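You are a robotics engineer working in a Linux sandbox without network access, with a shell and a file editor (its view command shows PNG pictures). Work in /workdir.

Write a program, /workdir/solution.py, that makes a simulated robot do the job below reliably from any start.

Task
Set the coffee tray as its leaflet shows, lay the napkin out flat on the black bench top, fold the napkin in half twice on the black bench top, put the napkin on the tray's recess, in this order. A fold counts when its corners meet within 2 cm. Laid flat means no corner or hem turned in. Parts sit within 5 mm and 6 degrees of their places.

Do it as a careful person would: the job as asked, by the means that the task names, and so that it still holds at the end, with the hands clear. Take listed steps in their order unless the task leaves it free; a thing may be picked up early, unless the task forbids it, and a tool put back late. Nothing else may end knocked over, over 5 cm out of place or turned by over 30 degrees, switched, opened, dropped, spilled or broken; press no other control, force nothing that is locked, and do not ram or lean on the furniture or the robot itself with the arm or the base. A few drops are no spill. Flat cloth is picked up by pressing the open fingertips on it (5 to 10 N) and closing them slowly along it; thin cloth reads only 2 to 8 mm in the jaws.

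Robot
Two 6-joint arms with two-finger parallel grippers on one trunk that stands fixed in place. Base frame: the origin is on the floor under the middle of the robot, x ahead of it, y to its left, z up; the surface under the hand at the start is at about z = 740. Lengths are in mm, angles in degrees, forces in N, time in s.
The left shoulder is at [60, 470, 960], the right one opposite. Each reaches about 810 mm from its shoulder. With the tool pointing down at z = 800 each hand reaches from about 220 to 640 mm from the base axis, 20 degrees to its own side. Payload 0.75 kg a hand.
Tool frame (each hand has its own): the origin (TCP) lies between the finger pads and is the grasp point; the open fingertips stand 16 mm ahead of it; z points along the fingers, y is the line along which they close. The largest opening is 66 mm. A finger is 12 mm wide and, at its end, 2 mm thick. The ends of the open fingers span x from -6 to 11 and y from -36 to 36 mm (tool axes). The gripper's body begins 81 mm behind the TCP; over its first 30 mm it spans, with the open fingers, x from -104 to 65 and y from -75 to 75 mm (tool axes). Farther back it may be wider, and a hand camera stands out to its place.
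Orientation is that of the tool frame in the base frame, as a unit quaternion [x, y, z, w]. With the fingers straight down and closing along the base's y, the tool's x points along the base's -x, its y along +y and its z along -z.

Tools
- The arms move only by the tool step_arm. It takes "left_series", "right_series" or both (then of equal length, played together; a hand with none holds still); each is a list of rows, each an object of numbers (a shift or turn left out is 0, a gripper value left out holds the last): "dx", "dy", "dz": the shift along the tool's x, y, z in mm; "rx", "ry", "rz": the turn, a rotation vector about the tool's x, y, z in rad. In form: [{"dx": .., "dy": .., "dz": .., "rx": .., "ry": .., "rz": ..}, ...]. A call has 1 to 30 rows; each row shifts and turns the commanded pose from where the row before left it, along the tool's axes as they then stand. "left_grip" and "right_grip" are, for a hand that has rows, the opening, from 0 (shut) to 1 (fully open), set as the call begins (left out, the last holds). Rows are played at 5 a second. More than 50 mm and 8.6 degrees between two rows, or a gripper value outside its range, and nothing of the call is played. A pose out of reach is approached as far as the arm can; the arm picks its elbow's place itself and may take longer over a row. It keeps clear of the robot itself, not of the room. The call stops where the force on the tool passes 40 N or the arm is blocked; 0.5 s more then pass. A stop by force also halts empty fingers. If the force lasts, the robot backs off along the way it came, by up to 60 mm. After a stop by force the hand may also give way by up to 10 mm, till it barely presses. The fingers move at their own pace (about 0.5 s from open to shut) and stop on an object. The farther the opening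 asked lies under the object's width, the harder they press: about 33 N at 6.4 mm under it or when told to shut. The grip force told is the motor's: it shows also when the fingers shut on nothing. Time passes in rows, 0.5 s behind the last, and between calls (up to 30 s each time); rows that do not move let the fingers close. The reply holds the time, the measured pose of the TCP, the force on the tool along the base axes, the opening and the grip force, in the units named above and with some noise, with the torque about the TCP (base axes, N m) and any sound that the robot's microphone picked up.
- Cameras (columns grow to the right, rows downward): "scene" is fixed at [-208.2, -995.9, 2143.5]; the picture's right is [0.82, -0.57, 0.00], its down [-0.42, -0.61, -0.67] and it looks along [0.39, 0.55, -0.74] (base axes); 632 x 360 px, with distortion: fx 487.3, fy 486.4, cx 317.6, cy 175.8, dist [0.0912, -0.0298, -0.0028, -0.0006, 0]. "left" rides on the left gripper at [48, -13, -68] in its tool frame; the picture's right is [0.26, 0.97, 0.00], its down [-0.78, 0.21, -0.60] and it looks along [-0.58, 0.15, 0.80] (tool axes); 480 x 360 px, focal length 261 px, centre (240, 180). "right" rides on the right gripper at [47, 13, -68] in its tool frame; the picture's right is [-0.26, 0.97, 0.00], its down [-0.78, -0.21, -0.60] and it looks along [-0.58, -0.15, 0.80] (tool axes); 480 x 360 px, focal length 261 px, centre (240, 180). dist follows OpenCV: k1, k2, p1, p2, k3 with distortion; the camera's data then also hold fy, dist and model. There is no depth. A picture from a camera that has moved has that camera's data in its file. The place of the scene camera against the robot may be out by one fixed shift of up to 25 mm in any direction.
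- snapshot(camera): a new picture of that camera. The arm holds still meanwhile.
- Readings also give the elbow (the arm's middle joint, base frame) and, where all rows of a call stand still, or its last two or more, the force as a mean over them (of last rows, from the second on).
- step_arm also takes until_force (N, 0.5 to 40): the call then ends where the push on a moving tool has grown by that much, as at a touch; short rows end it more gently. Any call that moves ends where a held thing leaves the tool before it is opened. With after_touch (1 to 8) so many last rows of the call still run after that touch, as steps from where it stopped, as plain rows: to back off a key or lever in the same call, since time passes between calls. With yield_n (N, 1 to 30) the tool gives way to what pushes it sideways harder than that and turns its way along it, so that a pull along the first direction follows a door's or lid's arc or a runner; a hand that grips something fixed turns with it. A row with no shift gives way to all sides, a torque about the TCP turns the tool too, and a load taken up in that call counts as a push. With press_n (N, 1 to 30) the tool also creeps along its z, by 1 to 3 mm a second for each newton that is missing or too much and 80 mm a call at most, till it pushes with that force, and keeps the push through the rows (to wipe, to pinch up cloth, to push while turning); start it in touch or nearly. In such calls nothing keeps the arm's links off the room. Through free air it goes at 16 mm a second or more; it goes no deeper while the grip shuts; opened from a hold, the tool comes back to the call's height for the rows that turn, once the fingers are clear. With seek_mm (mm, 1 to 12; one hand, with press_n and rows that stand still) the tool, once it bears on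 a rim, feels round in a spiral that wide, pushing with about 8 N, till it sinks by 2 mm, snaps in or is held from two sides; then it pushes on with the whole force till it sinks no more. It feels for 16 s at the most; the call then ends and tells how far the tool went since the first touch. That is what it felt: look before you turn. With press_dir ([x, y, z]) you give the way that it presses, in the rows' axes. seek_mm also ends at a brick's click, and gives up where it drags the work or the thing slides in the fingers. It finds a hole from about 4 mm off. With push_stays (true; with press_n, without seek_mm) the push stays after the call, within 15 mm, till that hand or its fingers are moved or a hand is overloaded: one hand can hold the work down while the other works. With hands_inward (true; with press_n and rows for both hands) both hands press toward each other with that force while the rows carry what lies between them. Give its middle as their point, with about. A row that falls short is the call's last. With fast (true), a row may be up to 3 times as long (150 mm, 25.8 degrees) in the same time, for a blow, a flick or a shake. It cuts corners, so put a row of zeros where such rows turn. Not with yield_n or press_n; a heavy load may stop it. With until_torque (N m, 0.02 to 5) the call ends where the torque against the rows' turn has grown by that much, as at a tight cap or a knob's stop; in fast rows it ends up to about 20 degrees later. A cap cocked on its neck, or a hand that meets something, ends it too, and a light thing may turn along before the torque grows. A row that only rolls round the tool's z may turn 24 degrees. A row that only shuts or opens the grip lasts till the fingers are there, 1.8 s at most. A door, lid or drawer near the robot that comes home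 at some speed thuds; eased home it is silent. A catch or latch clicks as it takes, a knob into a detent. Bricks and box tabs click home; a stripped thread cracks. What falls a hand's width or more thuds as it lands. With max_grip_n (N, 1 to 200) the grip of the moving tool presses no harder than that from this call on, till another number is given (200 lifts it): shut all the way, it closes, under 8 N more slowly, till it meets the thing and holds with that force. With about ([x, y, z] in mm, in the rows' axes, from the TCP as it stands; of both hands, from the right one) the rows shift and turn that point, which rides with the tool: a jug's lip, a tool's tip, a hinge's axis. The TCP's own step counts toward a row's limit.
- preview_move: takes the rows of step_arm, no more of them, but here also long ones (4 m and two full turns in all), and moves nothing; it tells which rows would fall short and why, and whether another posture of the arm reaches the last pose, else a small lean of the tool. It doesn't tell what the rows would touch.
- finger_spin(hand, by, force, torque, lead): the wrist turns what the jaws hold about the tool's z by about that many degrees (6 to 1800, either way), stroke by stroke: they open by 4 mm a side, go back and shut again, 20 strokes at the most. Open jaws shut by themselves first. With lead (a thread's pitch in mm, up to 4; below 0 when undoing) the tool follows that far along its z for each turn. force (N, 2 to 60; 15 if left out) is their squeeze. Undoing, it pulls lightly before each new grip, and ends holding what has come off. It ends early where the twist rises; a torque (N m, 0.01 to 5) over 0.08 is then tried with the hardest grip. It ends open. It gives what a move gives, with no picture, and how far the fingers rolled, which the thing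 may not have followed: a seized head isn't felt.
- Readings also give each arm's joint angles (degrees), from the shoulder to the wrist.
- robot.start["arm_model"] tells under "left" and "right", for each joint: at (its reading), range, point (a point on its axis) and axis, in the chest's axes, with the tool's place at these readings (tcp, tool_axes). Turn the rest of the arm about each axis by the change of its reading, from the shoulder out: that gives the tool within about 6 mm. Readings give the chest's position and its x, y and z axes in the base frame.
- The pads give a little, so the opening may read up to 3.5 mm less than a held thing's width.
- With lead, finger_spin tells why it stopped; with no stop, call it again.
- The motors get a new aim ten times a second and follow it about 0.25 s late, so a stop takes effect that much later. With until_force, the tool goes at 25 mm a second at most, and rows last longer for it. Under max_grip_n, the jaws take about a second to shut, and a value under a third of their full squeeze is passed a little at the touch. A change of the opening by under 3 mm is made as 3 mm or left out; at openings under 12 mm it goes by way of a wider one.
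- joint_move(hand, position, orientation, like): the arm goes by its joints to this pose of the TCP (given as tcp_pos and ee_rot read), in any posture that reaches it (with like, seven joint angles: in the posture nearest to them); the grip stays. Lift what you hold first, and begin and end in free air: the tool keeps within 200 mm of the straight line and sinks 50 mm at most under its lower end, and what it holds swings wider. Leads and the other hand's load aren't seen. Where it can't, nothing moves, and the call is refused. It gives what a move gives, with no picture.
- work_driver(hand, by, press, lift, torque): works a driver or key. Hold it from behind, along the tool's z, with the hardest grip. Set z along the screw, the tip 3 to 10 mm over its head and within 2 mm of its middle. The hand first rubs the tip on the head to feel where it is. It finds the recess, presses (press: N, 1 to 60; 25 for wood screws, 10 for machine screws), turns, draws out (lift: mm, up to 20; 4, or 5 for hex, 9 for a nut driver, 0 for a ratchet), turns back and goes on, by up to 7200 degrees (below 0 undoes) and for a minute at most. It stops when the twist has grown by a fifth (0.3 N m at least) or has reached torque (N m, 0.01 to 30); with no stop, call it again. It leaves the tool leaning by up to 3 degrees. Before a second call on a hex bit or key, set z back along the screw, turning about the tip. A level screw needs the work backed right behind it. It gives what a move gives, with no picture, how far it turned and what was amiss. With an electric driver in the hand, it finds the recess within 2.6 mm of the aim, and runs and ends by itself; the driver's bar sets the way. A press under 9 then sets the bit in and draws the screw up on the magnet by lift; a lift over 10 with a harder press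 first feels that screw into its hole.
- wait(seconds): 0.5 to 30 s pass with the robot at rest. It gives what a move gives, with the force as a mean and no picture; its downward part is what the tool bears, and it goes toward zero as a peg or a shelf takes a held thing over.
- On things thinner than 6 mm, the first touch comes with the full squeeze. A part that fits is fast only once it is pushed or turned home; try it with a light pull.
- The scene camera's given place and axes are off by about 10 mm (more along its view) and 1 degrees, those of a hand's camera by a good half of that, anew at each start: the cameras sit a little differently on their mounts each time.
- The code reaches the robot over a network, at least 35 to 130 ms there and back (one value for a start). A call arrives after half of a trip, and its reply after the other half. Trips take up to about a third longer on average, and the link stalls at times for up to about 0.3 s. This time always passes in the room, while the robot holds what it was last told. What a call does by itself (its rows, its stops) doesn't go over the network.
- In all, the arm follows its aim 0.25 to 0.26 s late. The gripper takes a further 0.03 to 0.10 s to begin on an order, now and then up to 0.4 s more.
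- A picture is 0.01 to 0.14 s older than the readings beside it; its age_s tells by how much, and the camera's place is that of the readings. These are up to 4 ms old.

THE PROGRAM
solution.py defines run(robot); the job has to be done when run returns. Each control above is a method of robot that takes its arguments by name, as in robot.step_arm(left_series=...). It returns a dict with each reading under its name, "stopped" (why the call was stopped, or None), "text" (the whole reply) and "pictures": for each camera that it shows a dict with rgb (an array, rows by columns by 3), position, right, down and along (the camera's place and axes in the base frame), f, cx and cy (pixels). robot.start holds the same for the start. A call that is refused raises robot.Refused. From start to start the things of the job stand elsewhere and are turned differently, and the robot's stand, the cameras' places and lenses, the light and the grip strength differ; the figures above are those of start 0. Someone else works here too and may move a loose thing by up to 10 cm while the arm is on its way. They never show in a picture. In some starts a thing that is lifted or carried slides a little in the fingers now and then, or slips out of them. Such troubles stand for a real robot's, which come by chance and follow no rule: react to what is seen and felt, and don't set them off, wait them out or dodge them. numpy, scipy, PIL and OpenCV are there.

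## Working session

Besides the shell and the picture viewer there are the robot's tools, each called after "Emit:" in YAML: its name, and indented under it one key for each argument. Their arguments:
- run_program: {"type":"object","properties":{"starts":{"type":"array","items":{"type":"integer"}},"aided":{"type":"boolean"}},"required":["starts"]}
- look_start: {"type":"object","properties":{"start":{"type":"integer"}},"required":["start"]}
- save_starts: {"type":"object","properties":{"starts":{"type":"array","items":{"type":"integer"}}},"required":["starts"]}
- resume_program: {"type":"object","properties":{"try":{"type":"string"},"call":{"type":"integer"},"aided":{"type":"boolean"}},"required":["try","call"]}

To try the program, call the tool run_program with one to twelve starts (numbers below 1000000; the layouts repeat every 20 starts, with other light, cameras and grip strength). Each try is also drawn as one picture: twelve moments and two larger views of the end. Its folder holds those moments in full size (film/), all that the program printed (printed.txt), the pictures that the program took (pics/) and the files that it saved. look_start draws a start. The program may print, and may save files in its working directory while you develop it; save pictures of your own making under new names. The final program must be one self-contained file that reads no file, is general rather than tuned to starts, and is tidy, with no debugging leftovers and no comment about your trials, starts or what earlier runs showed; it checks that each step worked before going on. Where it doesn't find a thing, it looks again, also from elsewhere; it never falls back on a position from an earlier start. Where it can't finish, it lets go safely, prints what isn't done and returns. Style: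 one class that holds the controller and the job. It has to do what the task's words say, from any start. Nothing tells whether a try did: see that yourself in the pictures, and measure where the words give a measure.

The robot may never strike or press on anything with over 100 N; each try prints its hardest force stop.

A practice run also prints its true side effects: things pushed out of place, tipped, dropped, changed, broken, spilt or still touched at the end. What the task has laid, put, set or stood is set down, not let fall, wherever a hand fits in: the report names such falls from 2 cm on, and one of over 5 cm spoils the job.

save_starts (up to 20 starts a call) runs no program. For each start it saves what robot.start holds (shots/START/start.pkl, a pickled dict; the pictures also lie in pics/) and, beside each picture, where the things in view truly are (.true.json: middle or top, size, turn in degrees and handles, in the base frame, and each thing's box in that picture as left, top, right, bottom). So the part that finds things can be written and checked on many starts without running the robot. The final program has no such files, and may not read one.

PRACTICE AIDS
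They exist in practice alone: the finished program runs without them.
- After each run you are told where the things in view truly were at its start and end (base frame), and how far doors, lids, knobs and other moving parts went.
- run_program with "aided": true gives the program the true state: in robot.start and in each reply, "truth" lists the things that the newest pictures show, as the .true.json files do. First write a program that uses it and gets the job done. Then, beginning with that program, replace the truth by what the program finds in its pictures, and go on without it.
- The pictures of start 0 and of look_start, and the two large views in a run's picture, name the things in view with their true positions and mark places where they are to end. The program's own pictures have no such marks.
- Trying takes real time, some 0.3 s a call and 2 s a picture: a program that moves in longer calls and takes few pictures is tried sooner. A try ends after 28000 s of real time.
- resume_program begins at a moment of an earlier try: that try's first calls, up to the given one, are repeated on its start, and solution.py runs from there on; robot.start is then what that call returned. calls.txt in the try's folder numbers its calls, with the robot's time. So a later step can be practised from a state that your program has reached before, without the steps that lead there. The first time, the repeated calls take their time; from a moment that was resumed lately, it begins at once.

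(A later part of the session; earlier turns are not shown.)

Emit:
run_program:
  starts: [14,15,16,17,19,13,1,2,3,5,7,9]
  aided: true

```text
start 14: the program ran to its end; ended at 1211 s after 648 calls; force stops 0; side effects: none; picture: runs/114_start14/film.png
truly, at the start (base frame, mm): small water glass middle [697.0, -239.0, 776.0], turned -1.0 degrees; brass candle dish middle [525.0, -351.0, 746.0], turned -9.0 degrees; mini pumpkin middle [692.0, -410.0, 763.0], turned -45.0 degrees; red sugar pot middle [430.0, -341.0, 759.0], turned -92.0 degrees; little cream jug middle [319.0, -344.0, 766.0], turned 90.0 degrees; little saucer middle [388.0, -422.0, 748.0], turned -89.0 degrees; green coffee cup middle [307.0, -420.0, 765.0], turned -90.0 degrees; wooden sugar lid middle [518.0, -439.0, 753.0], turned 101.0 degrees; night light candle middle [617.0, -408.0, 751.0], turned -22.0 degrees; napkin middle [403.0, 73.0, 756.0], its own corners [[458.0, 170.0, 750.0], [405.0, 103.0, 741.0], [279.0, 5.0, 748.0], [470.0, 54.0, 741.0]], 27% lying open; black bench top top [545.0, -67.0, 740.0], turned 90.0 degrees; tray's recess top [391.0, -172.0, 748.0], turned -90.0 degrees; raffia spool middle [395.0, -535.0, 754.0], turned -90.0 degrees; stem tape middle [475.0, -535.0, 749.0], turned -90.0 degrees; oak coffee tray middle [460.0, -172.0, 749.0], turned -90.0 degrees; pin frog middle [315.0, -535.0, 750.0], turned -90.0 degrees
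truly, at the end (base frame, mm): small water glass middle [592.0, -99.0, 784.0], turned 10.0 degrees; brass candle dish middle [593.0, -172.0, 754.0], turned 51.0 degrees; mini pumpkin middle [595.0, -244.0, 771.0], turned 18.0 degrees; red sugar pot middle [521.0, -99.0, 767.0], turned -98.0 degrees; little cream jug middle [522.0, -172.0, 774.0], turned -90.0 degrees; little saucer middle [521.0, -245.0, 756.0], turned -53.0 degrees; green coffee cup middle [522.0, -253.0, 778.0], turned -91.0 degrees; wooden sugar lid middle [521.0, -99.0, 792.0], turned 107.0 degrees; night light candle middle [593.0, -172.0, 763.0], turned 38.0 degrees; napkin middle [365.0, 291.0, 744.0], its own corners [[440.0, 347.0, 729.0], [430.0, 357.0, 735.0], [434.0, 353.0, 731.0], [433.0, 354.0, 738.0]], 26% lying open; tray's recess top [390.0, -172.0, 748.0], turned -90.0 degrees; pin frog middle [315.0, -535.0, 750.0], turned -90.0 degrees; raffia spool middle [395.0, -535.0, 754.0], turned -90.0 degrees; stem tape middle [475.0, -535.0, 749.0], turned -90.0 degrees; brown box inner wall middle [430.0, -632.0, 741.0], turned to -0.0 degrees (shut 90.0, open 0.0); brown box right front ear middle [317.0, -692.0, 741.0], turned to -0.0 degrees (shut 90.0, open 0.0)
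truly, parts that move: brown box inner wall turns from 90 (shut) to 0 (open) degrees: -0 at the start, -0 to -0 on the way, -0 at the end; brown box right front ear turns from 90 (shut) to 0 (open) degrees: -0 at the start, -0 to -0 on the way, -0 at the end; brown box wall top turns from 90 (shut) to 0 (open) degrees: -0 at the start, -0 to -0 on the way, -0 at the end

start 15: the program ran to its end; ended at 1163 s after 607 calls; force stops 0; side effects: none; picture: runs/114_start15/film.png
truly, at the start (base frame, mm): small water glass middle [600.0, -249.0, 776.0], turned -89.0 degrees; brass candle dish middle [697.0, -267.0, 746.0], turned 11.0 degrees; mini pumpkin middle [611.0, -322.0, 763.0], turned -100.0 degrees; red sugar pot middle [514.0, -243.0, 759.0], turned 80.0 degrees; little cream jug middle [299.0, -226.0, 766.0], turned -85.0 degrees; little saucer middle [389.0, -308.0, 748.0], turned -101.0 degrees; green coffee cup middle [307.0, -320.0, 765.0], turned -90.0 degrees; wooden sugar lid middle [465.0, -320.0, 753.0], turned -90.0 degrees; night light candle middle [538.0, -323.0, 751.0], turned -113.0 degrees; napkin middle [399.0, 175.0, 760.0], its own corners [[439.0, 279.0, 741.0], [398.0, 198.0, 741.0], [292.0, 108.0, 741.0], [415.0, 177.0, 778.0]], 22% lying open; black bench top top [545.0, 33.0, 740.0], turned 90.0 degrees; tray's recess top [391.0, -72.0, 748.0], turned -90.0 degrees; oak coffee tray middle [460.0, -72.0, 749.0], turned -90.0 degrees; raffia spool middle [395.0, -435.0, 754.0], turned -90.0 degrees; pin frog middle [315.0, -435.0, 750.0], turned -90.0 degrees; stem tape middle [475.0, -435.0, 749.0], turned -90.0 degrees
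truly, at the end (base frame, mm): small water glass middle [592.0, -2.0, 784.0], turned -126.0 degrees; brass candle dish middle [592.0, -73.0, 754.0], turned 35.0 degrees; mini pumpkin middle [594.0, -146.0, 771.0], turned -91.0 degrees; red sugar pot middle [522.0, -1.0, 767.0], turned 92.0 degrees; little cream jug middle [522.0, -73.0, 774.0], turned -91.0 degrees; little saucer middle [521.0, -147.0, 756.0], turned -77.0 degrees; green coffee cup middle [521.0, -155.0, 778.0], turned -88.0 degrees; wooden sugar lid middle [522.0, -1.0, 792.0], turned 139.0 degrees; night light candle middle [594.0, -73.0, 763.0], turned -89.0 degrees; napkin middle [546.0, 374.0, 750.0], its own corners [[611.0, 448.0, 700.0], [405.0, 421.0, 746.0], [565.0, 425.0, 741.0], [596.0, 347.0, 741.0]], 31% lying open; black bench top top [545.0, 33.0, 740.0], turned 90.0 degrees; tray's recess top [390.0, -73.0, 748.0], turned -90.0 degrees; pin frog middle [315.0, -435.0, 750.0], turned -90.0 degrees; raffia spool middle [395.0, -435.0, 754.0], turned -90.0 degrees; brown box right front ear middle [317.0, -592.0, 741.0], turned to -0.0 degrees (shut 90.0, open 0.0); brown box inner wall middle [430.0, -532.0, 741.0], turned to -0.0 degrees (shut 90.0, open 0.0)
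truly, parts that move: brown box right front ear turns from 90 (shut) to 0 (open) degrees: -0 at the start, -0 to -0 on the way, -0 at the end; brown box inner wall turns from 90 (shut) to 0 (open) degrees: -0 at the start, -0 to -0 on the way, -0 at the end

start 16: the program ran to its end; ended at 1500 s after 755 calls; force stops 0; side effects: none; picture: runs/114_start16/film.png
truly, at the start (base frame, mm): small water glass middle [593.0, -330.0, 776.0], turned -98.0 degrees; brass candle dish middle [475.0, -332.0, 746.0], turned -88.0 degrees; mini pumpkin middle [696.0, -265.0, 763.0], turned -49.0 degrees; red sugar pot middle [406.0, -330.0, 759.0], turned -86.0 degrees; little cream jug middle [336.0, -331.0, 766.0], turned -96.0 degrees; little saucer middle [389.0, -413.0, 748.0], turned -86.0 degrees; green coffee cup middle [286.0, -414.0, 765.0], turned 112.0 degrees; wooden sugar lid middle [484.0, -405.0, 753.0], turned -86.0 degrees; night light candle middle [759.0, -377.0, 751.0], turned -42.0 degrees; napkin middle [430.0, 156.0, 761.0], its own corners [[428.0, 277.0, 741.0], [425.0, 175.0, 740.0], [343.0, 54.0, 741.0], [377.0, 92.0, 788.0]], 23% lying open; black bench top top [545.0, -67.0, 740.0], turned 90.0 degrees; tray's recess top [391.0, -172.0, 748.0], turned -90.0 degrees; raffia spool middle [395.0, -535.0, 754.0], turned -90.0 degrees; stem tape middle [475.0, -535.0, 749.0], turned -90.0 degrees; pin frog middle [315.0, -535.0, 750.0], turned -90.0 degrees; votive middle [555.0, -530.0, 753.0], turned -90.0 degrees
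truly, at the end (base frame, mm): small water glass middle [591.0, -99.0, 784.0], turned -80.0 degrees; brass candle dish middle [592.0, -173.0, 754.0], turned -160.0 degrees; mini pumpkin middle [593.0, -246.0, 771.0], turned -18.0 degrees; red sugar pot middle [521.0, -100.0, 767.0], turned -116.0 degrees; little cream jug middle [523.0, -172.0, 774.0], turned -89.0 degrees; little saucer middle [523.0, -246.0, 756.0], turned -59.0 degrees; green coffee cup middle [522.0, -254.0, 778.0], turned -88.0 degrees; wooden sugar lid middle [522.0, -100.0, 792.0], turned -74.0 degrees; night light candle middle [592.0, -174.0, 763.0], turned -138.0 degrees; napkin middle [353.0, 292.0, 744.0], its own corners [[438.0, 339.0, 747.0], [419.0, 356.0, 730.0], [430.0, 348.0, 727.0], [421.0, 355.0, 738.0]], 26% lying open; black bench top top [545.0, -67.0, 740.0], turned 90.0 degrees; pin frog middle [315.0, -535.0, 750.0], turned -90.0 degrees; raffia spool middle [395.0, -535.0, 754.0], turned -90.0 degrees; stem tape middle [475.0, -535.0, 749.0], turned -90.0 degrees; brown box inner wall middle [430.0, -632.0, 741.0], turned to -0.0 degrees (shut 90.0, open 0.0); brown box right front ear middle [317.0, -692.0, 741.0], turned to -0.0 degrees (shut 90.0, open 0.0)
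truly, parts that move: brown box inner wall turns from 90 (shut) to 0 (open) degrees: -0 at the start, -0 to -0 on the way, -0 at the end; brown box right front ear turns from 90 (shut) to 0 (open) degrees: -0 at the start, -0 to -0 on the way, -0 at the end; brown box wall top turns from 90 (shut) to 0 (open) degrees: -0 at the start, -0 to -0 on the way, -0 at the end

start 17: the program ran to its end; ended at 1271 s after 635 calls; force stops 0; side effects: none; picture: runs/114_start17/film.png
truly, at the start (base frame, mm): small water glass middle [644.0, -238.0, 776.0], turned -112.0 degrees; brass candle dish middle [524.0, -237.0, 746.0], turned -97.0 degrees; mini pumpkin middle [618.0, -321.0, 763.0], turned -91.0 degrees; red sugar pot middle [431.0, -241.0, 759.0], turned 73.0 degrees; little cream jug middle [326.0, -225.0, 766.0], turned 93.0 degrees; little saucer middle [383.0, -325.0, 748.0], turned -92.0 degrees; green coffee cup middle [307.0, -320.0, 765.0], turned -90.0 degrees; wooden sugar lid middle [465.0, -315.0, 753.0], turned -180.0 degrees; night light candle middle [539.0, -301.0, 751.0], turned -88.0 degrees; napkin middle [394.0, 193.0, 762.0], its own corners [[414.0, 298.0, 741.0], [381.0, 221.0, 741.0], [302.0, 113.0, 741.0], [449.0, 206.0, 768.0]], 20% lying open; black bench top top [545.0, 33.0, 740.0], turned 90.0 degrees; tray's recess top [391.0, -72.0, 748.0], turned -90.0 degrees; raffia spool middle [395.0, -435.0, 754.0], turned -90.0 degrees; oak coffee tray middle [460.0, -72.0, 749.0], turned -90.0 degrees; stem tape middle [475.0, -435.0, 749.0], turned -90.0 degrees; pin frog middle [315.0, -435.0, 750.0], turned -90.0 degrees
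truly, at the end (base frame, mm): small water glass middle [592.0, -1.0, 784.0], turned -158.0 degrees; brass candle dish middle [591.0, -74.0, 754.0], turned -138.0 degrees; mini pumpkin middle [591.0, -146.0, 771.0], turned -55.0 degrees; red sugar pot middle [520.0, 0.0, 767.0], turned 91.0 degrees; little cream jug middle [520.0, -72.0, 774.0], turned -92.0 degrees; little saucer middle [521.0, -145.0, 756.0], turned -57.0 degrees; green coffee cup middle [522.0, -154.0, 778.0], turned -87.0 degrees; wooden sugar lid middle [520.0, 1.0, 792.0], turned -155.0 degrees; night light candle middle [591.0, -73.0, 763.0], turned -64.0 degrees; napkin middle [360.0, 283.0, 743.0], its own corners [[226.0, 142.0, 718.0], [254.0, 396.0, 741.0], [502.0, 431.0, 741.0], [501.0, 143.0, 741.0]], 87% lying open; black bench top top [545.0, 33.0, 740.0], turned 90.0 degrees; tray's recess top [389.0, -72.0, 748.0], turned -90.0 degrees; pin frog middle [315.0, -435.0, 750.0], turned -90.0 degrees; raffia spool middle [395.0, -435.0, 754.0], turned -90.0 degrees; brown box right front ear middle [317.0, -592.0, 741.0], turned to -0.0 degrees (shut 90.0, open 0.0); brown box inner wall middle [430.0, -532.0, 741.0], turned to -0.0 degrees (shut 90.0, open 0.0)
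truly, parts that move: brown box right front ear turns from 90 (shut) to 0 (open) degrees: -0 at the start, -0 to -0 on the way, -0 at the end; brown box inner wall turns from 90 (shut) to 0 (open) degrees: -0 at the start, -0 to -0 on the way, -0 at the end

start 19: the program ran to its end; ended at 1225 s after 660 calls; force stops 0; side effects: none; picture: runs/114_start19/film.png
truly, at the start (base frame, mm): small water glass middle [681.0, -197.0, 776.0], turned -161.0 degrees; brass candle dish middle [466.0, -245.0, 746.0], turned 24.0 degrees; mini pumpkin middle [593.0, -242.0, 763.0], turned -55.0 degrees; red sugar pot middle [387.0, -253.0, 759.0], turned -86.0 degrees; little saucer middle [383.0, -360.0, 748.0], turned 95.0 degrees; green coffee cup middle [307.0, -320.0, 765.0], turned -90.0 degrees; wooden sugar lid middle [484.0, -328.0, 753.0], turned -92.0 degrees; night light candle middle [668.0, -323.0, 751.0], turned -88.0 degrees; napkin middle [480.0, 219.0, 761.0], its own corners [[551.0, 317.0, 741.0], [500.0, 231.0, 741.0], [360.0, 159.0, 741.0], [507.0, 199.0, 748.0]], 22% lying open; black bench top top [545.0, 33.0, 740.0], turned 90.0 degrees; tray's recess top [391.0, -72.0, 748.0], turned -90.0 degrees; oak coffee tray middle [460.0, -72.0, 749.0], turned -90.0 degrees; raffia spool middle [395.0, -435.0, 754.0], turned -90.0 degrees; stem tape middle [475.0, -435.0, 749.0], turned -90.0 degrees; pin frog middle [315.0, -435.0, 750.0], turned -90.0 degrees; votive middle [555.0, -430.0, 753.0], turned -90.0 degrees
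truly, at the end (base frame, mm): small water glass middle [592.0, -1.0, 784.0], turned -155.0 degrees; red sugar pot middle [520.0, 0.0, 767.0], turned -50.0 degrees; little cream jug middle [521.0, -71.0, 774.0], turned -89.0 degrees; little saucer middle [522.0, -144.0, 756.0], turned 23.0 degrees; green coffee cup middle [521.0, -154.0, 778.0], turned -89.0 degrees; wooden sugar lid middle [520.0, -1.0, 792.0], turned -81.0 degrees; night light candle middle [592.0, -72.0, 763.0], turned -27.0 degrees; napkin middle [350.0, 216.0, 750.0], its own corners [[448.0, 147.0, 749.0], [473.0, 343.0, 748.0], [306.0, 330.0, 753.0], [285.0, 70.0, 744.0]], 48% lying open; tray's recess top [390.0, -72.0, 748.0], turned -90.0 degrees; pin frog middle [315.0, -435.0, 750.0], turned -90.0 degrees; raffia spool middle [395.0, -435.0, 754.0], turned -90.0 degrees; brown box right front ear middle [317.0, -592.0, 741.0], turned to -0.0 degrees (shut 90.0, open 0.0); brown box inner wall middle [430.0, -532.0, 741.0], turned to -0.0 degrees (shut 90.0, open 0.0); stem tape middle [475.0, -435.0, 749.0], turned -90.0 degrees; brown box wall top middle [430.0, -561.0, 741.0], turned to -0.0 degrees (shut 90.0, open 0.0); brown box front wall middle [430.0, -591.0, 741.0], turned to -0.0 degrees (shut 90.0, open 0.0)
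truly, parts that move: brown box right front ear turns from 90 (shut) to 0 (open) degrees: -0 at the start, -0 to -0 on the way, -0 at the end; brown box inner wall turns from 90 (shut) to 0 (open) degrees: -0 at the start, -0 to -0 on the way, -0 at the end; brown box wall top turns from 90 (shut) to 0 (open) degrees: -0 at the start, -0 to -0 on the way, -0 at the end; brown box front wall turns from 90 (shut) to 0 (open) degrees: -0 at the start, -0 to -0 on the way, -0 at the end

start 13: the program ran to its end; ended at 971 s after 469 calls; force stops 1, the hardest at 40 N; side effects: none; picture: runs/114_start13/film.png
truly, at the start (base frame, mm): small water glass middle [597.0, -153.0, 776.0], turned -92.0 degrees; brass candle dish middle [509.0, -164.0, 746.0], turned -83.0 degrees; mini pumpkin middle [604.0, -225.0, 763.0], turned -86.0 degrees; red sugar pot middle [414.0, -143.0, 759.0], turned -74.0 degrees; little cream jug middle [334.0, -129.0, 766.0], turned 69.0 degrees; little saucer middle [387.0, -220.0, 748.0], turned -90.0 degrees; green coffee cup middle [300.0, -226.0, 765.0], turned 106.0 degrees; wooden sugar lid middle [471.0, -234.0, 753.0], turned 0.0 degrees; night light candle middle [682.0, -209.0, 751.0], turned 21.0 degrees; napkin middle [478.0, 300.0, 755.0], its own corners [[500.0, 413.0, 741.0], [460.0, 335.0, 741.0], [339.0, 251.0, 741.0], [481.0, 225.0, 745.0]], 26% lying open; black bench top top [545.0, 133.0, 740.0], turned 90.0 degrees; tray's recess top [391.0, 28.0, 748.0], turned -90.0 degrees; oak coffee tray middle [460.0, 28.0, 749.0], turned -90.0 degrees; pin frog middle [315.0, -335.0, 750.0], turned -90.0 degrees; raffia spool middle [395.0, -335.0, 754.0], turned -90.0 degrees; stem tape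 middle [475.0, -335.0, 749.0], turned -90.0 degrees
truly, at the end (base frame, mm): small water glass middle [597.0, -153.0, 776.0], turned -92.0 degrees; brass candle dish middle [509.0, -164.0, 746.0], turned -83.0 degrees; mini pumpkin middle [604.0, -225.0, 763.0], turned -86.0 degrees; red sugar pot middle [414.0, -143.0, 759.0], turned -74.0 degrees; little cream jug middle [334.0, -129.0, 766.0], turned 69.0 degrees; little saucer middle [387.0, -220.0, 748.0], turned -90.0 degrees; green coffee cup middle [300.0, -226.0, 765.0], turned 106.0 degrees; wooden sugar lid middle [471.0, -234.0, 753.0], turned 0.0 degrees; night light candle middle [682.0, -209.0, 751.0], turned 21.0 degrees; napkin middle [366.0, 283.0, 748.0], its own corners [[495.0, 293.0, 763.0], [413.0, 195.0, 748.0], [270.0, 157.0, 764.0], [237.0, 349.0, 762.0]], 51% lying open; black bench top top [545.0, 133.0, 740.0], turned 90.0 degrees; tray's recess top [392.0, 27.0, 748.0], turned -90.0 degrees; brown box right front ear middle [317.0, -492.0, 741.0], turned to -0.0 degrees (shut 90.0, open 0.0); pin frog middle [315.0, -335.0, 750.0], turned -90.0 degrees; raffia spool middle [395.0, -335.0, 754.0], turned -90.0 degrees; brown box inner wall middle [430.0, -432.0, 741.0], turned to -0.0 degrees (shut 90.0, open 0.0)
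truly, parts that move: brown box right front ear turns from 90 (shut) to 0 (open) degrees: -0 at the start, -0 to -0 on the way, -0 at the end; brown box inner wall turns from 90 (shut) to 0 (open) degrees: -0 at the start, -0 to -0 on the way, -0 at the end; brown box front wall turns from 90 (shut) to 0 (open) degrees: -0 at the start, -0 to -0 on the way, -0 at the end; brown box left front ear turns from 90 (shut) to 0 (open) degrees: -0 at the start, -0 to -0 on the way, -0 at the end

start 1: the program ran to its end; ended at 750 s after 414 calls; force stops 0; side effects: none; picture: runs/114_start1/film.png
truly, at the start (base frame, mm): small water glass middle [688.0, -274.0, 776.0], turned 17.0 degrees; brass candle dish middle [511.0, -239.0, 746.0], turned -103.0 degrees; mini pumpkin middle [604.0, -284.0, 763.0], turned -176.0 degrees; red sugar pot middle [408.0, -233.0, 759.0], turned -177.0 degrees; little cream jug middle [331.0, -224.0, 766.0], turned -93.0 degrees; little saucer middle [389.0, -319.0, 748.0], turned 1.0 degrees; green coffee cup middle [307.0, -320.0, 765.0], turned -90.0 degrees; wooden sugar lid middle [465.0, -320.0, 753.0], turned -90.0 degrees; night light candle middle [530.0, -308.0, 751.0], turned -99.0 degrees; napkin middle [443.0, 202.0, 761.0], its own corners [[493.0, 308.0, 741.0], [439.0, 227.0, 741.0], [359.0, 118.0, 741.0], [485.0, 200.0, 760.0]], 23% lying open; black bench top top [545.0, 33.0, 740.0], turned 90.0 degrees; tray's recess top [391.0, -72.0, 748.0], turned -90.0 degrees; oak coffee tray middle [460.0, -72.0, 749.0], turned -90.0 degrees; raffia spool middle [395.0, -435.0, 754.0], turned -90.0 degrees; pin frog middle [315.0, -435.0, 750.0], turned -90.0 degrees; stem tape middle [475.0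, -435.0, 749.0], turned -90.0 degrees
truly, at the end (base frame, mm): small water glass middle [688.0, -274.0, 776.0], turned 17.0 degrees; brass candle dish middle [511.0, -239.0, 746.0], turned -103.0 degrees; mini pumpkin middle [604.0, -284.0, 763.0], turned -176.0 degrees; red sugar pot middle [408.0, -233.0, 759.0], turned -177.0 degrees; little cream jug middle [331.0, -224.0, 766.0], turned -93.0 degrees; little saucer middle [389.0, -319.0, 748.0], turned 1.0 degrees; green coffee cup middle [307.0, -320.0, 765.0], turned -90.0 degrees; wooden sugar lid middle [465.0, -320.0, 753.0], turned -90.0 degrees; night light candle middle [530.0, -308.0, 751.0], turned -99.0 degrees; napkin middle [397.0, -65.0, 752.0], its own corners [[450.0, 16.0, 752.0], [452.0, 16.0, 749.0], [438.0, 9.0, 755.0], [443.0, 14.0, 752.0]], 25% lying open; black bench top top [545.0, 33.0, 740.0], turned 90.0 degrees; tray's recess top [391.0, -72.0, 748.0], turned -90.0 degrees; pin frog middle [315.0, -435.0, 750.0], turned -90.0 degrees; raffia spool middle [395.0, -435.0, 754.0], turned -90.0 degrees; brown box right front ear middle [317.0, -592.0, 741.0], turned to -0.0 degrees (shut 90.0, open 0.0); brown box inner wall middle [430.0, -532.0, 741.0], turned to -0.0 degrees (shut 90.0, open 0.0)
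truly, parts that move: brown box right front ear turns from 90 (shut) to 0 (open) degrees: -0 at the start, -0 to -0 on the way, -0 at the end; brown box inner wall turns from 90 (shut) to 0 (open) degrees: -0 at the start, -0 to -0 on the way, -0 at the end; brown box right side turns from 90 (shut) to 0 (open) degrees: -0 at the start, -0 to -0 on the way, -0 at the end

start 2: the program ran to its end; ended at 1018 s after 544 calls; force stops 0; side effects: none; picture: runs/114_start2/film.png
truly, at the start (base frame, mm): small water glass middle [723.0, -265.0, 776.0], turned 140.0 degrees; brass candle dish middle [681.0, -425.0, 746.0], turned 75.0 degrees; mini pumpkin middle [696.0, -350.0, 763.0], turned 99.0 degrees; red sugar pot middle [354.0, -461.0, 759.0], turned -77.0 degrees; little cream jug middle [536.0, -343.0, 766.0], turned 96.0 degrees; little saucer middle [430.0, -359.0, 748.0], turned 71.0 degrees; green coffee cup middle [300.0, -361.0, 765.0], turned -79.0 degrees; wooden sugar lid middle [494.0, -455.0, 753.0], turned -147.0 degrees; night light candle middle [602.0, -407.0, 751.0], turned 108.0 degrees; napkin middle [416.0, 140.0, 760.0], its own corners [[466.0, 237.0, 741.0], [413.0, 145.0, 741.0], [336.0, 71.0, 741.0], [308.0, 143.0, 741.0]], 22% lying open; black bench top top [545.0, -67.0, 740.0], turned 90.0 degrees; tray's recess top [391.0, -172.0, 748.0], turned -90.0 degrees; oak coffee tray middle [460.0, -172.0, 749.0], turned -90.0 degrees; pin frog middle [315.0, -535.0, 750.0], turned -90.0 degrees; raffia spool middle [395.0, -535.0, 754.0], turned -90.0 degrees; stem tape middle [475.0, -535.0, 749.0], turned -90.0 degrees
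truly, at the end (base frame, mm): small water glass middle [723.0, -265.0, 776.0], turned 140.0 degrees; brass candle dish middle [681.0, -425.0, 746.0], turned 75.0 degrees; mini pumpkin middle [696.0, -350.0, 763.0], turned 99.0 degrees; red sugar pot middle [354.0, -461.0, 759.0], turned -77.0 degrees; little cream jug middle [536.0, -343.0, 766.0], turned 96.0 degrees; little saucer middle [430.0, -359.0, 748.0], turned 71.0 degrees; green coffee cup middle [300.0, -361.0, 765.0], turned -79.0 degrees; wooden sugar lid middle [494.0, -455.0, 753.0], turned -147.0 degrees; night light candle middle [602.0, -407.0, 751.0], turned 108.0 degrees; napkin middle [362.0, 291.0, 745.0], its own corners [[434.0, 350.0, 750.0], [438.0, 346.0, 740.0], [440.0, 355.0, 741.0], [435.0, 355.0, 752.0]], 27% lying open; black bench top top [545.0, -67.0, 740.0], turned 90.0 degrees; tray's recess top [391.0, -172.0, 748.0], turned -90.0 degrees; pin frog middle [315.0, -535.0, 750.0], turned -90.0 degrees; raffia spool middle [395.0, -535.0, 754.0], turned -90.0 degrees; stem tape middle [475.0, -535.0, 749.0], turned -90.0 degrees; brown box inner wall middle [430.0, -632.0, 741.0], turned to -0.0 degrees (shut 90.0, open 0.0)
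truly, parts that move: brown box inner wall turns from 90 (shut) to 0 (open) degrees: -0 at the start, -0 to -0 on the way, -0 at the end

start 3: the program ran to its end; ended at 910 s after 490 calls; force stops 0; side effects: none; picture: runs/114_start3/film.png
truly, at the start (base frame, mm): small water glass middle [720.0, -286.0, 776.0], turned -63.0 degrees; brass candle dish middle [595.0, -343.0, 746.0], turned 164.0 degrees; mini pumpkin middle [755.0, -382.0, 763.0], turned -146.0 degrees; red sugar pot middle [467.0, -345.0, 759.0], turned -162.0 degrees; little cream jug middle [367.0, -344.0, 766.0], turned -61.0 degrees; little saucer middle [387.0, -420.0, 748.0], turned -90.0 degrees; green coffee cup middle [287.0, -413.0, 765.0], turned -95.0 degrees; wooden sugar lid middle [465.0, -420.0, 753.0], turned -90.0 degrees; night light candle middle [578.0, -421.0, 751.0], turned 58.0 degrees; napkin middle [404.0, 101.0, 757.0], its own corners [[471.0, 205.0, 748.0], [407.0, 130.0, 741.0], [288.0, 36.0, 741.0], [438.0, 72.0, 760.0]], 24% lying open; black bench top top [545.0, -67.0, 740.0], turned 90.0 degrees; tray's recess top [391.0, -172.0, 748.0], turned -90.0 degrees; raffia spool middle [395.0, -535.0, 754.0], turned -90.0 degrees; pin frog middle [315.0, -535.0, 750.0], turned -90.0 degrees; stem tape middle [475.0, -535.0, 749.0], turned -90.0 degrees; oak coffee tray middle [460.0, -172.0, 749.0], turned -90.0 degrees
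truly, at the end (base frame, mm): small water glass middle [720.0, -286.0, 776.0], turned -63.0 degrees; brass candle dish middle [595.0, -343.0, 746.0], turned 164.0 degrees; mini pumpkin middle [755.0, -382.0, 763.0], turned -146.0 degrees; red sugar pot middle [467.0, -345.0, 759.0], turned -162.0 degrees; little cream jug middle [367.0, -344.0, 766.0], turned -61.0 degrees; little saucer middle [387.0, -420.0, 748.0], turned -90.0 degrees; green coffee cup middle [287.0, -413.0, 765.0], turned -95.0 degrees; wooden sugar lid middle [465.0, -420.0, 753.0], turned -90.0 degrees; night light candle middle [578.0, -421.0, 751.0], turned 58.0 degrees; napkin middle [366.0, 180.0, 746.0], its own corners [[277.0, 296.0, 747.0], [292.0, 23.0, 741.0], [252.0, 235.0, 750.0], [538.0, 281.0, 759.0]], 50% lying open; black bench top top [545.0, -67.0, 740.0], turned 90.0 degrees; tray's recess top [391.0, -172.0, 748.0], turned -90.0 degrees; pin frog middle [315.0, -535.0, 750.0], turned -90.0 degrees; raffia spool middle [395.0, -535.0, 754.0], turned -90.0 degrees; stem tape middle [475.0, -535.0, 749.0], turned -90.0 degrees; brown box inner wall middle [430.0, -632.0, 741.0], turned to -0.0 degrees (shut 90.0, open 0.0)
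truly, parts that move: brown box inner wall turns from 90 (shut) to 0 (open) degrees: -0 at the start, -0 to -0 on the way, -0 at the end

start 5: the program ran to its end; ended at 928 s after 484 calls; force stops 0; side effects: none; picture: runs/114_start5/film.png
truly, at the start (base frame, mm): small water glass middle [592.0, -371.0, 776.0], turned -83.0 degrees; brass candle dish middle [503.0, -337.0, 746.0], turned -104.0 degrees; mini pumpkin middle [707.0, -294.0, 763.0], turned 153.0 degrees; red sugar pot middle [420.0, -341.0, 759.0], turned -178.0 degrees; little cream jug middle [336.0, -332.0, 766.0], turned -57.0 degrees; little saucer middle [422.0, -421.0, 748.0], turned -30.0 degrees; green coffee cup middle [322.0, -438.0, 765.0], turned -36.0 degrees; wooden sugar lid middle [747.0, -380.0, 753.0], turned -152.0 degrees; night light candle middle [532.0, -440.0, 751.0], turned 93.0 degrees; napkin middle [428.0, 58.0, 759.0], its own corners [[449.0, 180.0, 742.0], [434.0, 80.0, 741.0], [342.0, -50.0, 741.0], [469.0, 58.0, 751.0]], 22% lying open; black bench top top [545.0, -67.0, 740.0], turned 90.0 degrees; tray's recess top [391.0, -172.0, 748.0], turned -90.0 degrees; oak coffee tray middle [460.0, -172.0, 749.0], turned -90.0 degrees; raffia spool middle [395.0, -535.0, 754.0], turned -90.0 degrees; pin frog middle [315.0, -535.0, 750.0], turned -90.0 degrees; stem tape middle [475.0, -535.0, 749.0], turned -90.0 degrees
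truly, at the end (base frame, mm): small water glass middle [592.0, -371.0, 776.0], turned -83.0 degrees; brass candle dish middle [503.0, -337.0, 746.0], turned -104.0 degrees; mini pumpkin middle [707.0, -294.0, 763.0], turned 153.0 degrees; red sugar pot middle [420.0, -341.0, 759.0], turned -178.0 degrees; little cream jug middle [336.0, -332.0, 766.0], turned -57.0 degrees; little saucer middle [422.0, -421.0, 748.0], turned -30.0 degrees; green coffee cup middle [322.0, -438.0, 765.0], turned -36.0 degrees; wooden sugar lid middle [747.0, -380.0, 753.0], turned -152.0 degrees; night light candle middle [532.0, -440.0, 751.0], turned 93.0 degrees; napkin middle [402.0, 143.0, 743.0], its own corners [[264.0, -8.0, 750.0], [257.0, 250.0, 756.0], [517.0, 300.0, 741.0], [520.0, 3.0, 741.0]], 91% lying open; black bench top top [545.0, -67.0, 740.0], turned 90.0 degrees; tray's recess top [391.0, -172.0, 748.0], turned -90.0 degrees; pin frog middle [315.0, -535.0, 750.0], turned -90.0 degrees; raffia spool middle [395.0, -535.0, 754.0], turned -90.0 degrees; stem tape middle [475.0, -535.0, 749.0], turned -90.0 degrees; brown box inner wall middle [430.0, -632.0, 741.0], turned to -0.0 degrees (shut 90.0, open 0.0)
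truly, parts that move: brown box inner wall turns from 90 (shut) to 0 (open) degrees: -0 at the start, -0 to -0 on the way, -0 at the end

start 7: the program ran to its end; ended at 926 s after 506 calls; force stops 0; side effects: none; picture: runs/114_start7/film.png
truly, at the start (base frame, mm): small water glass middle [581.0, -346.0, 776.0], turned -99.0 degrees; brass candle dish middle [508.0, -340.0, 746.0], turned -91.0 degrees; mini pumpkin middle [552.0, -435.0, 763.0], turned -37.0 degrees; red sugar pot middle [428.0, -341.0, 759.0], turned -105.0 degrees; little cream jug middle [346.0, -338.0, 766.0], turned 2.0 degrees; little saucer middle [395.0, -426.0, 748.0], turned -90.0 degrees; green coffee cup middle [302.0, -416.0, 765.0], turned -82.0 degrees; wooden sugar lid middle [465.0, -420.0, 753.0], turned -90.0 degrees; night light candle middle [730.0, -271.0, 751.0], turned -150.0 degrees; napkin middle [502.0, 84.0, 755.0], its own corners [[531.0, 180.0, 741.0], [486.0, 103.0, 740.0], [418.0, 3.0, 741.0], [510.0, 64.0, 776.0]], 23% lying open; black bench top top [545.0, -67.0, 740.0], turned 90.0 degrees; tray's recess top [391.0, -172.0, 748.0], turned -90.0 degrees; stem tape middle [475.0, -535.0, 749.0], turned -90.0 degrees; raffia spool middle [395.0, -535.0, 754.0], turned -90.0 degrees; votive middle [555.0, -530.0, 753.0], turned -90.0 degrees; oak coffee tray middle [460.0, -172.0, 749.0], turned -90.0 degrees
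truly, at the end (base frame, mm): small water glass middle [581.0, -346.0, 776.0], turned -99.0 degrees; brass candle dish middle [508.0, -340.0, 746.0], turned -91.0 degrees; mini pumpkin middle [552.0, -435.0, 763.0], turned -37.0 degrees; red sugar pot middle [428.0, -341.0, 759.0], turned -105.0 degrees; little cream jug middle [346.0, -338.0, 766.0], turned 2.0 degrees; little saucer middle [395.0, -426.0, 748.0], turned -90.0 degrees; green coffee cup middle [302.0, -416.0, 765.0], turned -82.0 degrees; wooden sugar lid middle [465.0, -420.0, 753.0], turned -90.0 degrees; night light candle middle [730.0, -271.0, 751.0], turned -150.0 degrees; napkin middle [415.0, 164.0, 741.0], its own corners [[567.0, 22.0, 744.0], [555.0, 318.0, 742.0], [260.0, 305.0, 745.0], [272.0, 11.0, 744.0]], 99% lying open; black bench top top [545.0, -67.0, 740.0], turned 90.0 degrees; tray's recess top [391.0, -172.0, 748.0], turned -90.0 degrees; pin frog middle [315.0, -535.0, 750.0], turned -90.0 degrees; raffia spool middle [395.0, -535.0, 754.0], turned -90.0 degrees; stem tape middle [475.0, -535.0, 749.0], turned -90.0 degrees; brown box inner wall middle [430.0, -632.0, 741.0], turned to -0.0 degrees (shut 90.0, open 0.0)
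truly, parts that move: brown box inner wall turns from 90 (shut) to 0 (open) degrees: -0 at the start, -0 to -0 on the way, -0 at the end

start 9: the program ran to its end; ended at 931 s after 468 calls; force stops 0; side effects: none; picture: runs/114_start9/film.png
truly, at the start (base frame, mm): small water glass middle [655.0, -232.0, 776.0], turned 85.0 degrees; brass candle dish middle [545.0, -262.0, 746.0], turned -76.0 degrees; mini pumpkin middle [637.0, -310.0, 763.0], turned 86.0 degrees; red sugar pot middle [436.0, -243.0, 759.0], turned -80.0 degrees; little cream jug middle [318.0, -225.0, 766.0], turned 0.0 degrees; little saucer middle [377.0, -318.0, 748.0], turned -89.0 degrees; green coffee cup middle [287.0, -314.0, 765.0], turned 41.0 degrees; wooden sugar lid middle [466.0, -325.0, 753.0], turned -92.0 degrees; night light candle middle [563.0, -327.0, 751.0], turned 88.0 degrees; napkin middle [432.0, 214.0, 758.0], its own corners [[474.0, 328.0, 741.0], [439.0, 239.0, 741.0], [337.0, 124.0, 741.0], [447.0, 203.0, 775.0]], 22% lying open; black bench top top [545.0, 33.0, 740.0], turned 90.0 degrees; tray's recess top [391.0, -72.0, 748.0], turned -90.0 degrees; oak coffee tray middle [460.0, -72.0, 749.0], turned -90.0 degrees; raffia spool middle [395.0, -435.0, 754.0], turned -90.0 degrees; pin frog middle [315.0, -435.0, 750.0], turned -90.0 degrees; stem tape middle [475.0, -435.0, 749.0], turned -90.0 degrees
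truly, at the end (base frame, mm): small water glass middle [655.0, -232.0, 776.0], turned 85.0 degrees; mini pumpkin middle [637.0, -310.0, 763.0], turned 86.0 degrees; red sugar pot middle [436.0, -243.0, 759.0], turned -80.0 degrees; little cream jug middle [318.0, -225.0, 766.0], turned 0.0 degrees; little saucer middle [377.0, -318.0, 748.0], turned -89.0 degrees; green coffee cup middle [287.0, -314.0, 765.0], turned 41.0 degrees; napkin middle [411.0, 186.0, 742.0], its own corners [[246.0, 86.0, 754.0], [309.0, 343.0, 756.0], [579.0, 302.0, 752.0], [478.0, 88.0, 742.0]], 92% lying open; black bench top top [545.0, 33.0, 740.0], turned 90.0 degrees; tray's recess top [391.0, -72.0, 748.0], turned -90.0 degrees; pin frog middle [315.0, -435.0, 750.0], turned -90.0 degrees; raffia spool middle [395.0, -435.0, 754.0], turned -90.0 degrees; brown box right front ear middle [317.0, -592.0, 741.0], turned to -0.0 degrees (shut 90.0, open 0.0); brown box inner wall middle [430.0, -532.0, 741.0], turned to -0.0 degrees (shut 90.0, open 0.0); stem tape middle [475.0, -435.0, 749.0], turned -90.0 degrees; brown box wall top middle [430.0, -561.0, 741.0], turned to -0.0 degrees (shut 90.0, open 0.0); brown box front wall middle [430.0, -591.0, 741.0], turned to -0.0 degrees (shut 90.0, open 0.0)
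truly, parts that move: brown box inner wall turns from 90 (shut) to 0 (open) degrees: -0 at the start, -0 to -0 on the way, -0 at the end; brown box right front ear turns from 90 (shut) to 0 (open) degrees: -0 at the start, -0 to -0 on the way, -0 at the end; brown box wall top turns from 90 (shut) to 0 (open) degrees: -0 at the start, -0 to -0 on the way, -0 at the end; brown box front wall turns from 90 (shut) to 0 (open) degrees: -0 at the start, -0 to -0 on the way, -0 at the end
```

```bash
cd /workdir; for s in 14 16 2 1; do echo "=== $s"; grep -E "SET|faults|flat[0-9]|SHAPE|LAYERS|end hold|END |RESULT|OFF|MIDLINE|present|STOPPED|FOLD2|end down" runs/114_start$s/log.txt | cut -c1-170 | sed 's/^ *//' ; done
```

```text
=== 14
497.6 #263 SET
670.2 #351 faults 0.88 [0.7 0.4 0.4 0.8] [251. 289. 278. 277.] [3. 0. 0. 4.] [388. 387.]
693.7 #364 faults 0.90 [0.8 0.3 0.3 0.6] [263. 287. 284. 281.] [ 1.  0.  0. 13.] [397. 391.]
713.7 #376 faults 0.95 [0.4 0.3 0.4 0.7] [279. 292. 288. 285.] [ 0.  1.  0. 11.] [403. 406.]
735.1 #390 faults 0.95 [0.3 0.4 0.4 0.3] [267. 291. 293. 290.] [0. 0. 0. 8.] [398. 409.]
755.8 #402 faults 0.95 [0.5 0.3 0.4 0.2] [273. 294. 293. 287.] [ 0.  0.  0. 10.] [405. 405.]
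776.1 #414 faults 0.95 [0.5 0.3 0.4 0.3] [280. 290. 292. 289.] [ 0.  2.  0. 15.] [408. 405.]
930.5 #493 faults 0.83 [2.8 1.6 0.5 1.2] [230. 285. 277. 272.] [28.  0.  0.  9.] [399. 350.]
950.6 #505 faults 0.96 [0.3 0.9 1.8 1.2] [254. 303. 284. 287.] [1. 0. 2. 0.] [418. 380.]
975.6 #521 faults 0.97 [0.3 0.5 0.5 0.4] [271. 298. 291. 291.] [4. 0. 0. 2.] [410. 404.]
1001.9 #536 faults 0.98 [0.4 0.4 0.5 0.5] [292. 283. 283. 292.] [0. 0. 0. 1.] [412. 402.]
1026.7 #551 faults 0.97 [0.4 0.3 0.8 0.4] [287. 289. 290. 286.] [0. 1. 0. 1.] [415. 399.]
1026.7 #551 CHECKPOINT flat551 call 551
1029.3 #552 MIDLINE [[187.0, 93.0], [168.0, 323.0]]
1086.0 #579 SHAPE [152. 303.] [5. 7. 7. 4.] fill 0.962 turn 0 true [6, 7, 292, 294, 297, 289]
1086.0 #579 END 102 315 [152. 303.] -0.4
1104.1 #590 END 105 411 [151. 302.] 0.6
1114.1 #594 end hold [1.9] [142.9 395.8] [141.9 409.9]
1114.1 #594 FOLD2 [147. 135.]
1127.2 #600 end down 1.9 [ 0.7 -1.2  2.1]
1137.0 #606 OFF [-27. 294.] 2
1137.0 #606 SHAPE [159. 160.] [18. 21.  5. 10.] fill 0.872 turn -1 true [5, 6, 18, 19, 16, 3]
1137.0 #606 END 109 256 [159. 160.] -1.4
1160.9 #619 END 112 409 [158. 153.] -7.4
1178.0 #631 END 113 417 [156. 153.] 0.1
1189.6 #637 end hold [2.6, 2.6, 2.6] [179.4 397.1] [179.  412.5]
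1195.5 #641 end hold [3.0] [159.7 395.9] [159.  412.5]
1195.5 #641 LAYERS 2.60 3.00 true [5, 6, 16, 18, 12, 4]
1195.5 #641 LAYERS short 2.60 true [5, 6, 16, 18, 12, 4]
1207.3 #647 RESULT budget
=== 16
449.8 #232 STOPPED stopped in row 7 (right hand): the held thing left the tool; the commanded pose is now the measured one []
545.6 #287 SET
706.9 #361 faults 0.82 [1.5 0.3 0.8 0.7] [297. 223. 279. 286.] [8. 7. 0. 0.] [409. 355.]
727.6 #373 faults 0.84 [0.8 0.3 1.5 0.4] [301. 230. 294. 274.] [ 3. 10.  3.  0.] [411. 366.]
871.4 #439 faults 0.93 [0.9 0.4 0.8 0.5] [271. 295. 291. 274.] [0. 5. 1. 4.] [406. 393.]
892.6 #450 faults 0.97 [0.9 0.4 0.8 0.5] [282. 293. 292. 282.] [0. 7. 0. 0.] [415. 397.]
892.6 #450 CHECKPOINT flat450 call 450
896.5 #451 MIDLINE [[156.0, 86.0], [155.0, 323.0]]
950.9 #477 SHAPE [149. 315.] [ 8. 11. 16. 13.] fill 0.943 turn -1 true [18, 22, 292, 292, 308, 276]
1095.6 #545 faults 0.84 [3.3 0.4 1.7 0.3] [260. 291. 287. 256.] [12.  0.  0. 13.] [400. 372.]
1118.3 #557 faults 0.84 [3.4 0.4 1.7 0.3] [261. 288. 294. 266.] [18.  2.  0. 15.] [417. 364.]
1250.3 #620 faults 0.79 [0.9 0.3 0.6 1.2] [262. 276. 244. 276.] [ 6.  1. 33.  0.] [367. 381.]
1274.4 #633 faults 0.91 [0.7 0.3 0.5 1.2] [278. 279. 282. 280.] [1. 3. 0. 0.] [408. 382.]
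1298.9 #648 faults 0.97 [0.4 0.6 0.4 1.2] [287. 286. 290. 276.] [0. 4. 0. 0.] [403. 402.]
1319.1 #661 faults 0.98 [0.4 0.6 0.4 0.3] [284. 287. 298. 289.] [1. 3. 0. 1.] [408. 411.]
1319.1 #661 CHECKPOINT flat661 call 661
1323.1 #662 MIDLINE [[172.0, 50.0], [159.0, 282.0]]
1379.8 #689 SHAPE [152. 307.] [ 6. 14. 12.  8.] fill 0.948 turn 0 true [14, 22, 293, 293, 302, 283]
1379.8 #689 END 99 322 [152. 307.] -0.3
1402.3 #703 END 101 411 [152. 306.] -1.0
1412.3 #707 end hold [2.0] [142.7 395.3] [142.4 409.9]
1412.3 #707 FOLD2 [140. 131.]
1425.3 #713 end down 2.0 [ 0.2 -1.4  0.5]
1435.6 #719 OFF [-32. 295.] 3
1435.6 #719 SHAPE [159. 153.] [12. 16.  4.  2.] fill 0.913 turn -3 true [13, 16, 25, 29, 19, 10]
1435.6 #719 END 103 258 [159. 153.] -2.9
1458.2 #731 END 105 408 [160. 151.] 0.9
1474.1 #742 END 105 417 [158. 151.] 0.1
1484.7 #748 end hold [1.1, 1.1, 1.1] [173.7 399.4] [173.7 414.9]
1484.7 #748 LAYERS short 1.10 true [9, 11, 23, 25, 17, 2]
1497.8 #754 RESULT budget
=== 2
115.4 #64 STOPPED stopped in row 5 (left hand): the held thing left the tool; the commanded pose is now the measured one []
225.9 #125 !! OFF glass [ 129.5 -166.6   -8. ] y t0
225.9 #125 !! OFF dish [  87.  -253.5   -8. ] y t0
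225.9 #125 !! OFF candle [   8.1 -235.1  -12. ] y t0
225.9 #125 !! OFF pumpkin [ 102.9 -105.8   -8. ] y9 t0
225.9 #125 !! OFF pot [-169.9 -360.8   -8. ] y t0
225.9 #125 !! OFF lid [ -29.9 -355.6  -39. ] y t0
225.9 #125 !! OFF jug [  13.3 -171.1   -8. ] y-174 t0
225.9 #125 !! OFF saucer [ -92.4 -113.6   -8. ] y t0
225.9 #125 !! OFF cup [-224.  -106.5  -13. ] y11 t0
348.1 #188 faults 0.85 [1.6 2.5 1.4 0.2] [262. 246. 281. 273.] [ 0.  0.  0. 29.] [389. 361.]
371.7 #203 faults 0.89 [0.4 2.5 1.2 0.2] [261. 246. 282. 283.] [0. 0. 0. 4.] [393. 363.]
371.7 #203 !! OFF glass [ 129.5 -166.6   -8. ] y t0
371.7 #203 !! OFF dish [  87.  -253.5   -8. ] y t0
371.7 #203 !! OFF candle [   8.1 -235.1  -12. ] y t0
371.7 #203 !! OFF pumpkin [ 102.9 -105.8   -8. ] y9 t0
371.7 #203 !! OFF pot [-169.9 -360.8   -8. ] y t0
371.7 #203 !! OFF lid [ -29.9 -355.6  -39. ] y t0
371.7 #203 !! OFF jug [  13.3 -171.1   -8. ] y-174 t0
371.7 #203 !! OFF saucer [ -92.4 -113.6   -8. ] y t0
371.7 #203 !! OFF cup [-224.  -106.5  -13. ] y11 t0
498.6 #267 !! OFF glass [ 129.5 -166.6   -8. ] y t0
498.6 #267 !! OFF dish [  87.  -253.5   -8. ] y t0
498.6 #267 !! OFF candle [   8.1 -235.1  -12. ] y t0
498.6 #267 !! OFF pumpkin [ 102.9 -105.8   -8. ] y9 t0
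498.6 #267 !! OFF pot [-169.9 -360.8   -8. ] y t0
498.6 #267 !! OFF lid [ -29.9 -355.6  -39. ] y t0
498.6 #267 !! OFF jug [  13.3 -171.1   -8. ] y-174 t0
498.6 #267 !! OFF saucer [ -92.4 -113.6   -8. ] y t0
498.6 #267 !! OFF cup [-224.  -106.5  -13. ] y11 t0
622.4 #330 faults 0.85 [0.9 0.8 0.9 0.4] [233. 302. 295. 276.] [ 0.  3. 11. 10.] [397. 383.]
645.9 #345 faults 0.88 [0.8 0.7 1.6 0.2] [256. 313. 302. 281.] [ 7. 19.  6.  5.] [420. 394.]
663.5 #357 faults 0.89 [0.4 0.3 1.4 0.3] [254. 297. 308. 288.] [ 0. 17.  8.  4.] [415. 394.]
683.6 #369 faults 0.90 [0.6 0.2 0.7 0.2] [257. 296. 301. 290.] [ 2. 11.  4.  2.] [417. 391.]
683.6 #369 !! OFF glass [ 129.5 -166.6   -8. ] y t0
683.6 #369 !! OFF dish [  87.  -253.5   -8. ] y t0
683.6 #369 !! OFF candle [   8.1 -235.1  -12. ] y t0
683.6 #369 !! OFF pumpkin [ 102.9 -105.8   -8. ] y9 t0
683.6 #369 !! OFF pot [-169.9 -360.8   -8. ] y t0
683.6 #369 !! OFF lid [ -29.9 -355.6  -39. ] y t0
683.6 #369 !! OFF jug [  13.3 -171.1   -8. ] y-174 t0
683.6 #369 !! OFF saucer [ -92.4 -113.6   -8. ] y t0
683.6 #369 !! OFF cup [-224.  -106.5  -13. ] y11 t0
811.5 #430 faults 0.92 [1.  0.3 0.7 0.4] [283. 289. 275. 286.] [ 1.  0.  0. 11.] [394. 407.]
832.9 #442 faults 0.93 [0.9 0.2 0.5 0.5] [286. 294. 282. 282.] [ 0.  0.  0. 16.] [400. 409.]
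856.0 #457 faults 0.95 [0.4 0.7 0.4 0.6] [289. 285. 280. 285.] [2. 0. 0. 0.] [399. 406.]
856.0 #457 CHECKPOINT flat457 call 457
860.0 #458 MIDLINE [[179.0, 31.0], [173.0, 259.0]]
906.9 #481 SHAPE [150. 303.] [2. 4. 9. 3.] fill 0.952 turn -2 true [6, 13, 292, 294, 295, 291]
906.9 #481 END 101 315 [150. 303.] -1.8
929.0 #496 END 103 415 [148. 303.] -0.3
939.8 #501 end hold [2.0] [140.2 395.4] [138.8 411.9]
939.8 #501 FOLD2 [143. 143.]
952.1 #507 end down 1.9 [-1.7 -0.9  0.1]
961.7 #513 OFF [-31. 306.] 3
961.7 #513 SHAPE [154. 152.] [ 3.  6.  6. 10.] fill 0.961 turn -3 true [6, 11, 19, 23, 22, 24]
961.7 #513 END 105 266 [154. 152.] -3.4
982.8 #525 END 108 414 [152. 152.] -1.6
996.6 #533 end hold [2.6, 2.6, 2.6] [173.2 394.5] [174.9 410.1]
1002.0 #537 end hold [2.7] [153.3 395.2] [154.9 410.6]
1002.0 #537 LAYERS 2.60 2.70 true [7, 8, 12, 13, 9, 16]
1002.0 #537 LAYERS short 2.60 true [7, 8, 12, 13, 9, 16]
1013.6 #543 !! OFF glass [ 129.5 -166.6   -8. ] y t0
1013.6 #543 !! OFF dish [  87.  -253.5   -8. ] y t0
1013.6 #543 !! OFF candle [   8.1 -235.1  -12. ] y t0
1013.6 #543 !! OFF pumpkin [ 102.9 -105.8   -8. ] y9 t0
1013.6 #543 !! OFF pot [-169.9 -360.8   -8. ] y t0
1013.6 #543 !! OFF lid [ -29.9 -355.6  -39. ] y t0
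1013.6 #543 !! OFF jug [  13.3 -171.1   -8. ] y-174 t0
1013.6 #543 !! OFF saucer [ -92.4 -113.6   -8. ] y t0
1013.6 #543 !! OFF cup [-224.  -106.5  -13. ] y11 t0
1013.6 #543 RESULT budget
=== 1
160.9 #85 faults 0.94 [1.  0.5 0.3 0.2] [285. 291. 287. 273.] [0. 1. 0. 8.] [411. 393.]
182.5 #100 faults 0.98 [0.6 0.6 0.2 0.3] [285. 289. 298. 293.] [0. 1. 1. 1.] [417. 406.]
182.5 #100 CHECKPOINT flat100 call 100
182.5 #100 present [ -2. -34.   0.] -7 0.98 [[162.0, 84.0], [146.0, 319.0]]
207.1 #114 MIDLINE [[146.0, 52.0], [154.0, 292.0]]
256.8 #138 SHAPE [152. 307.] [ 8. 16.  3. 11.] fill 0.936 turn -1 true [19, 22, 291, 293, 304, 281]
256.8 #138 END 98 322 [152. 307.] -1.4
276.0 #151 END 102 412 [151. 307.] -0.7
286.4 #156 end hold [2.1] [144.  395.7] [143.3 409.8]
286.4 #156 FOLD2 [139. 129.]
297.3 #161 end down 2.1 [-0.  -0.8  0.9]
307.6 #167 OFF [-31. 297.] 2
307.6 #167 SHAPE [157. 151.] [ 7. 13.  6.  9.] fill 0.928 turn -2 true [12, 20, 22, 26, 19, 20]
307.6 #167 END 105 259 [157. 151.] -2.3
330.1 #180 END 106 410 [151. 152.] -2.9
345.6 #192 END 107 417 [150. 153.] -0.8
355.6 #198 end hold [1.8, 1.8, 1.8] [172.6 395.8] [172.3 411. ]
355.6 #198 LAYERS short 1.80 true [11, 22, 22, 24, 19, 18]
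502.1 #273 faults 0.93 [0.8 0.4 0.4 0.6] [284. 288. 284. 273.] [0. 0. 0. 7.] [401. 397.]
526.3 #290 faults 0.96 [0.3 0.4 0.4 0.4] [286. 283. 290. 288.] [0. 0. 0. 6.] [410. 401.]
543.5 #301 faults 0.97 [0.2 0.4 0.5 0.4] [293. 291. 289. 284.] [0. 0. 0. 6.] [408. 410.]
543.5 #301 CHECKPOINT flat301 call 301
543.5 #301 present [ -4. -31.   0.] -6 0.97 [[161.0, 83.0], [150.0, 315.0]]
564.6 #313 MIDLINE [[151.0, 53.0], [156.0, 291.0]]
615.3 #338 SHAPE [150. 306.] [6. 7. 9. 1.] fill 0.958 turn -1 true [2, 4, 292, 294, 295, 291]
615.3 #338 END 104 318 [150. 306.] -0.6
634.3 #351 END 107 411 [150. 302.] -0.4
644.9 #356 end hold [1.8] [145.1 395.6] [144.1 407.1]
644.9 #356 FOLD2 [147. 131.]
654.5 #360 end down 1.8 [-0.4 -0.6  0.6]
663.5 #366 OFF [-28. 303.] 0
663.5 #366 SHAPE [156. 149.] [ 3.  7.  5. 17.] fill 0.954 turn 0 true [2, 2, 8, 10, 9, 3]
663.5 #366 END 108 263 [156. 149.] -0.2
687.0 #380 END 108 414 [152. 152.] -6.3
697.1 #386 end hold [2.8, 2.8, 2.8] [179. 395.] [179.7 406.1]
702.8 #390 end hold [3.1] [158.3 395.8] [159.8 408.2]
702.8 #390 LAYERS 2.80 3.10 true [4, 5, 6, 13, 11, 8]
719.0 #395 end down 3.1 [ 1.2 -0.1  0.8]
731.8 #402 OFF [19.  7.] -3
746.5 #413 OFF [6. 9.] -7
746.5 #413 SHAPE [147. 145.] [ 3.  3. 11. 19.] fill 0.887 turn 7 true [4, 7, 8, 17, 14, 10]
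746.5 #413 RESULT done [4, 7, 8, 17, 14, 10]
```

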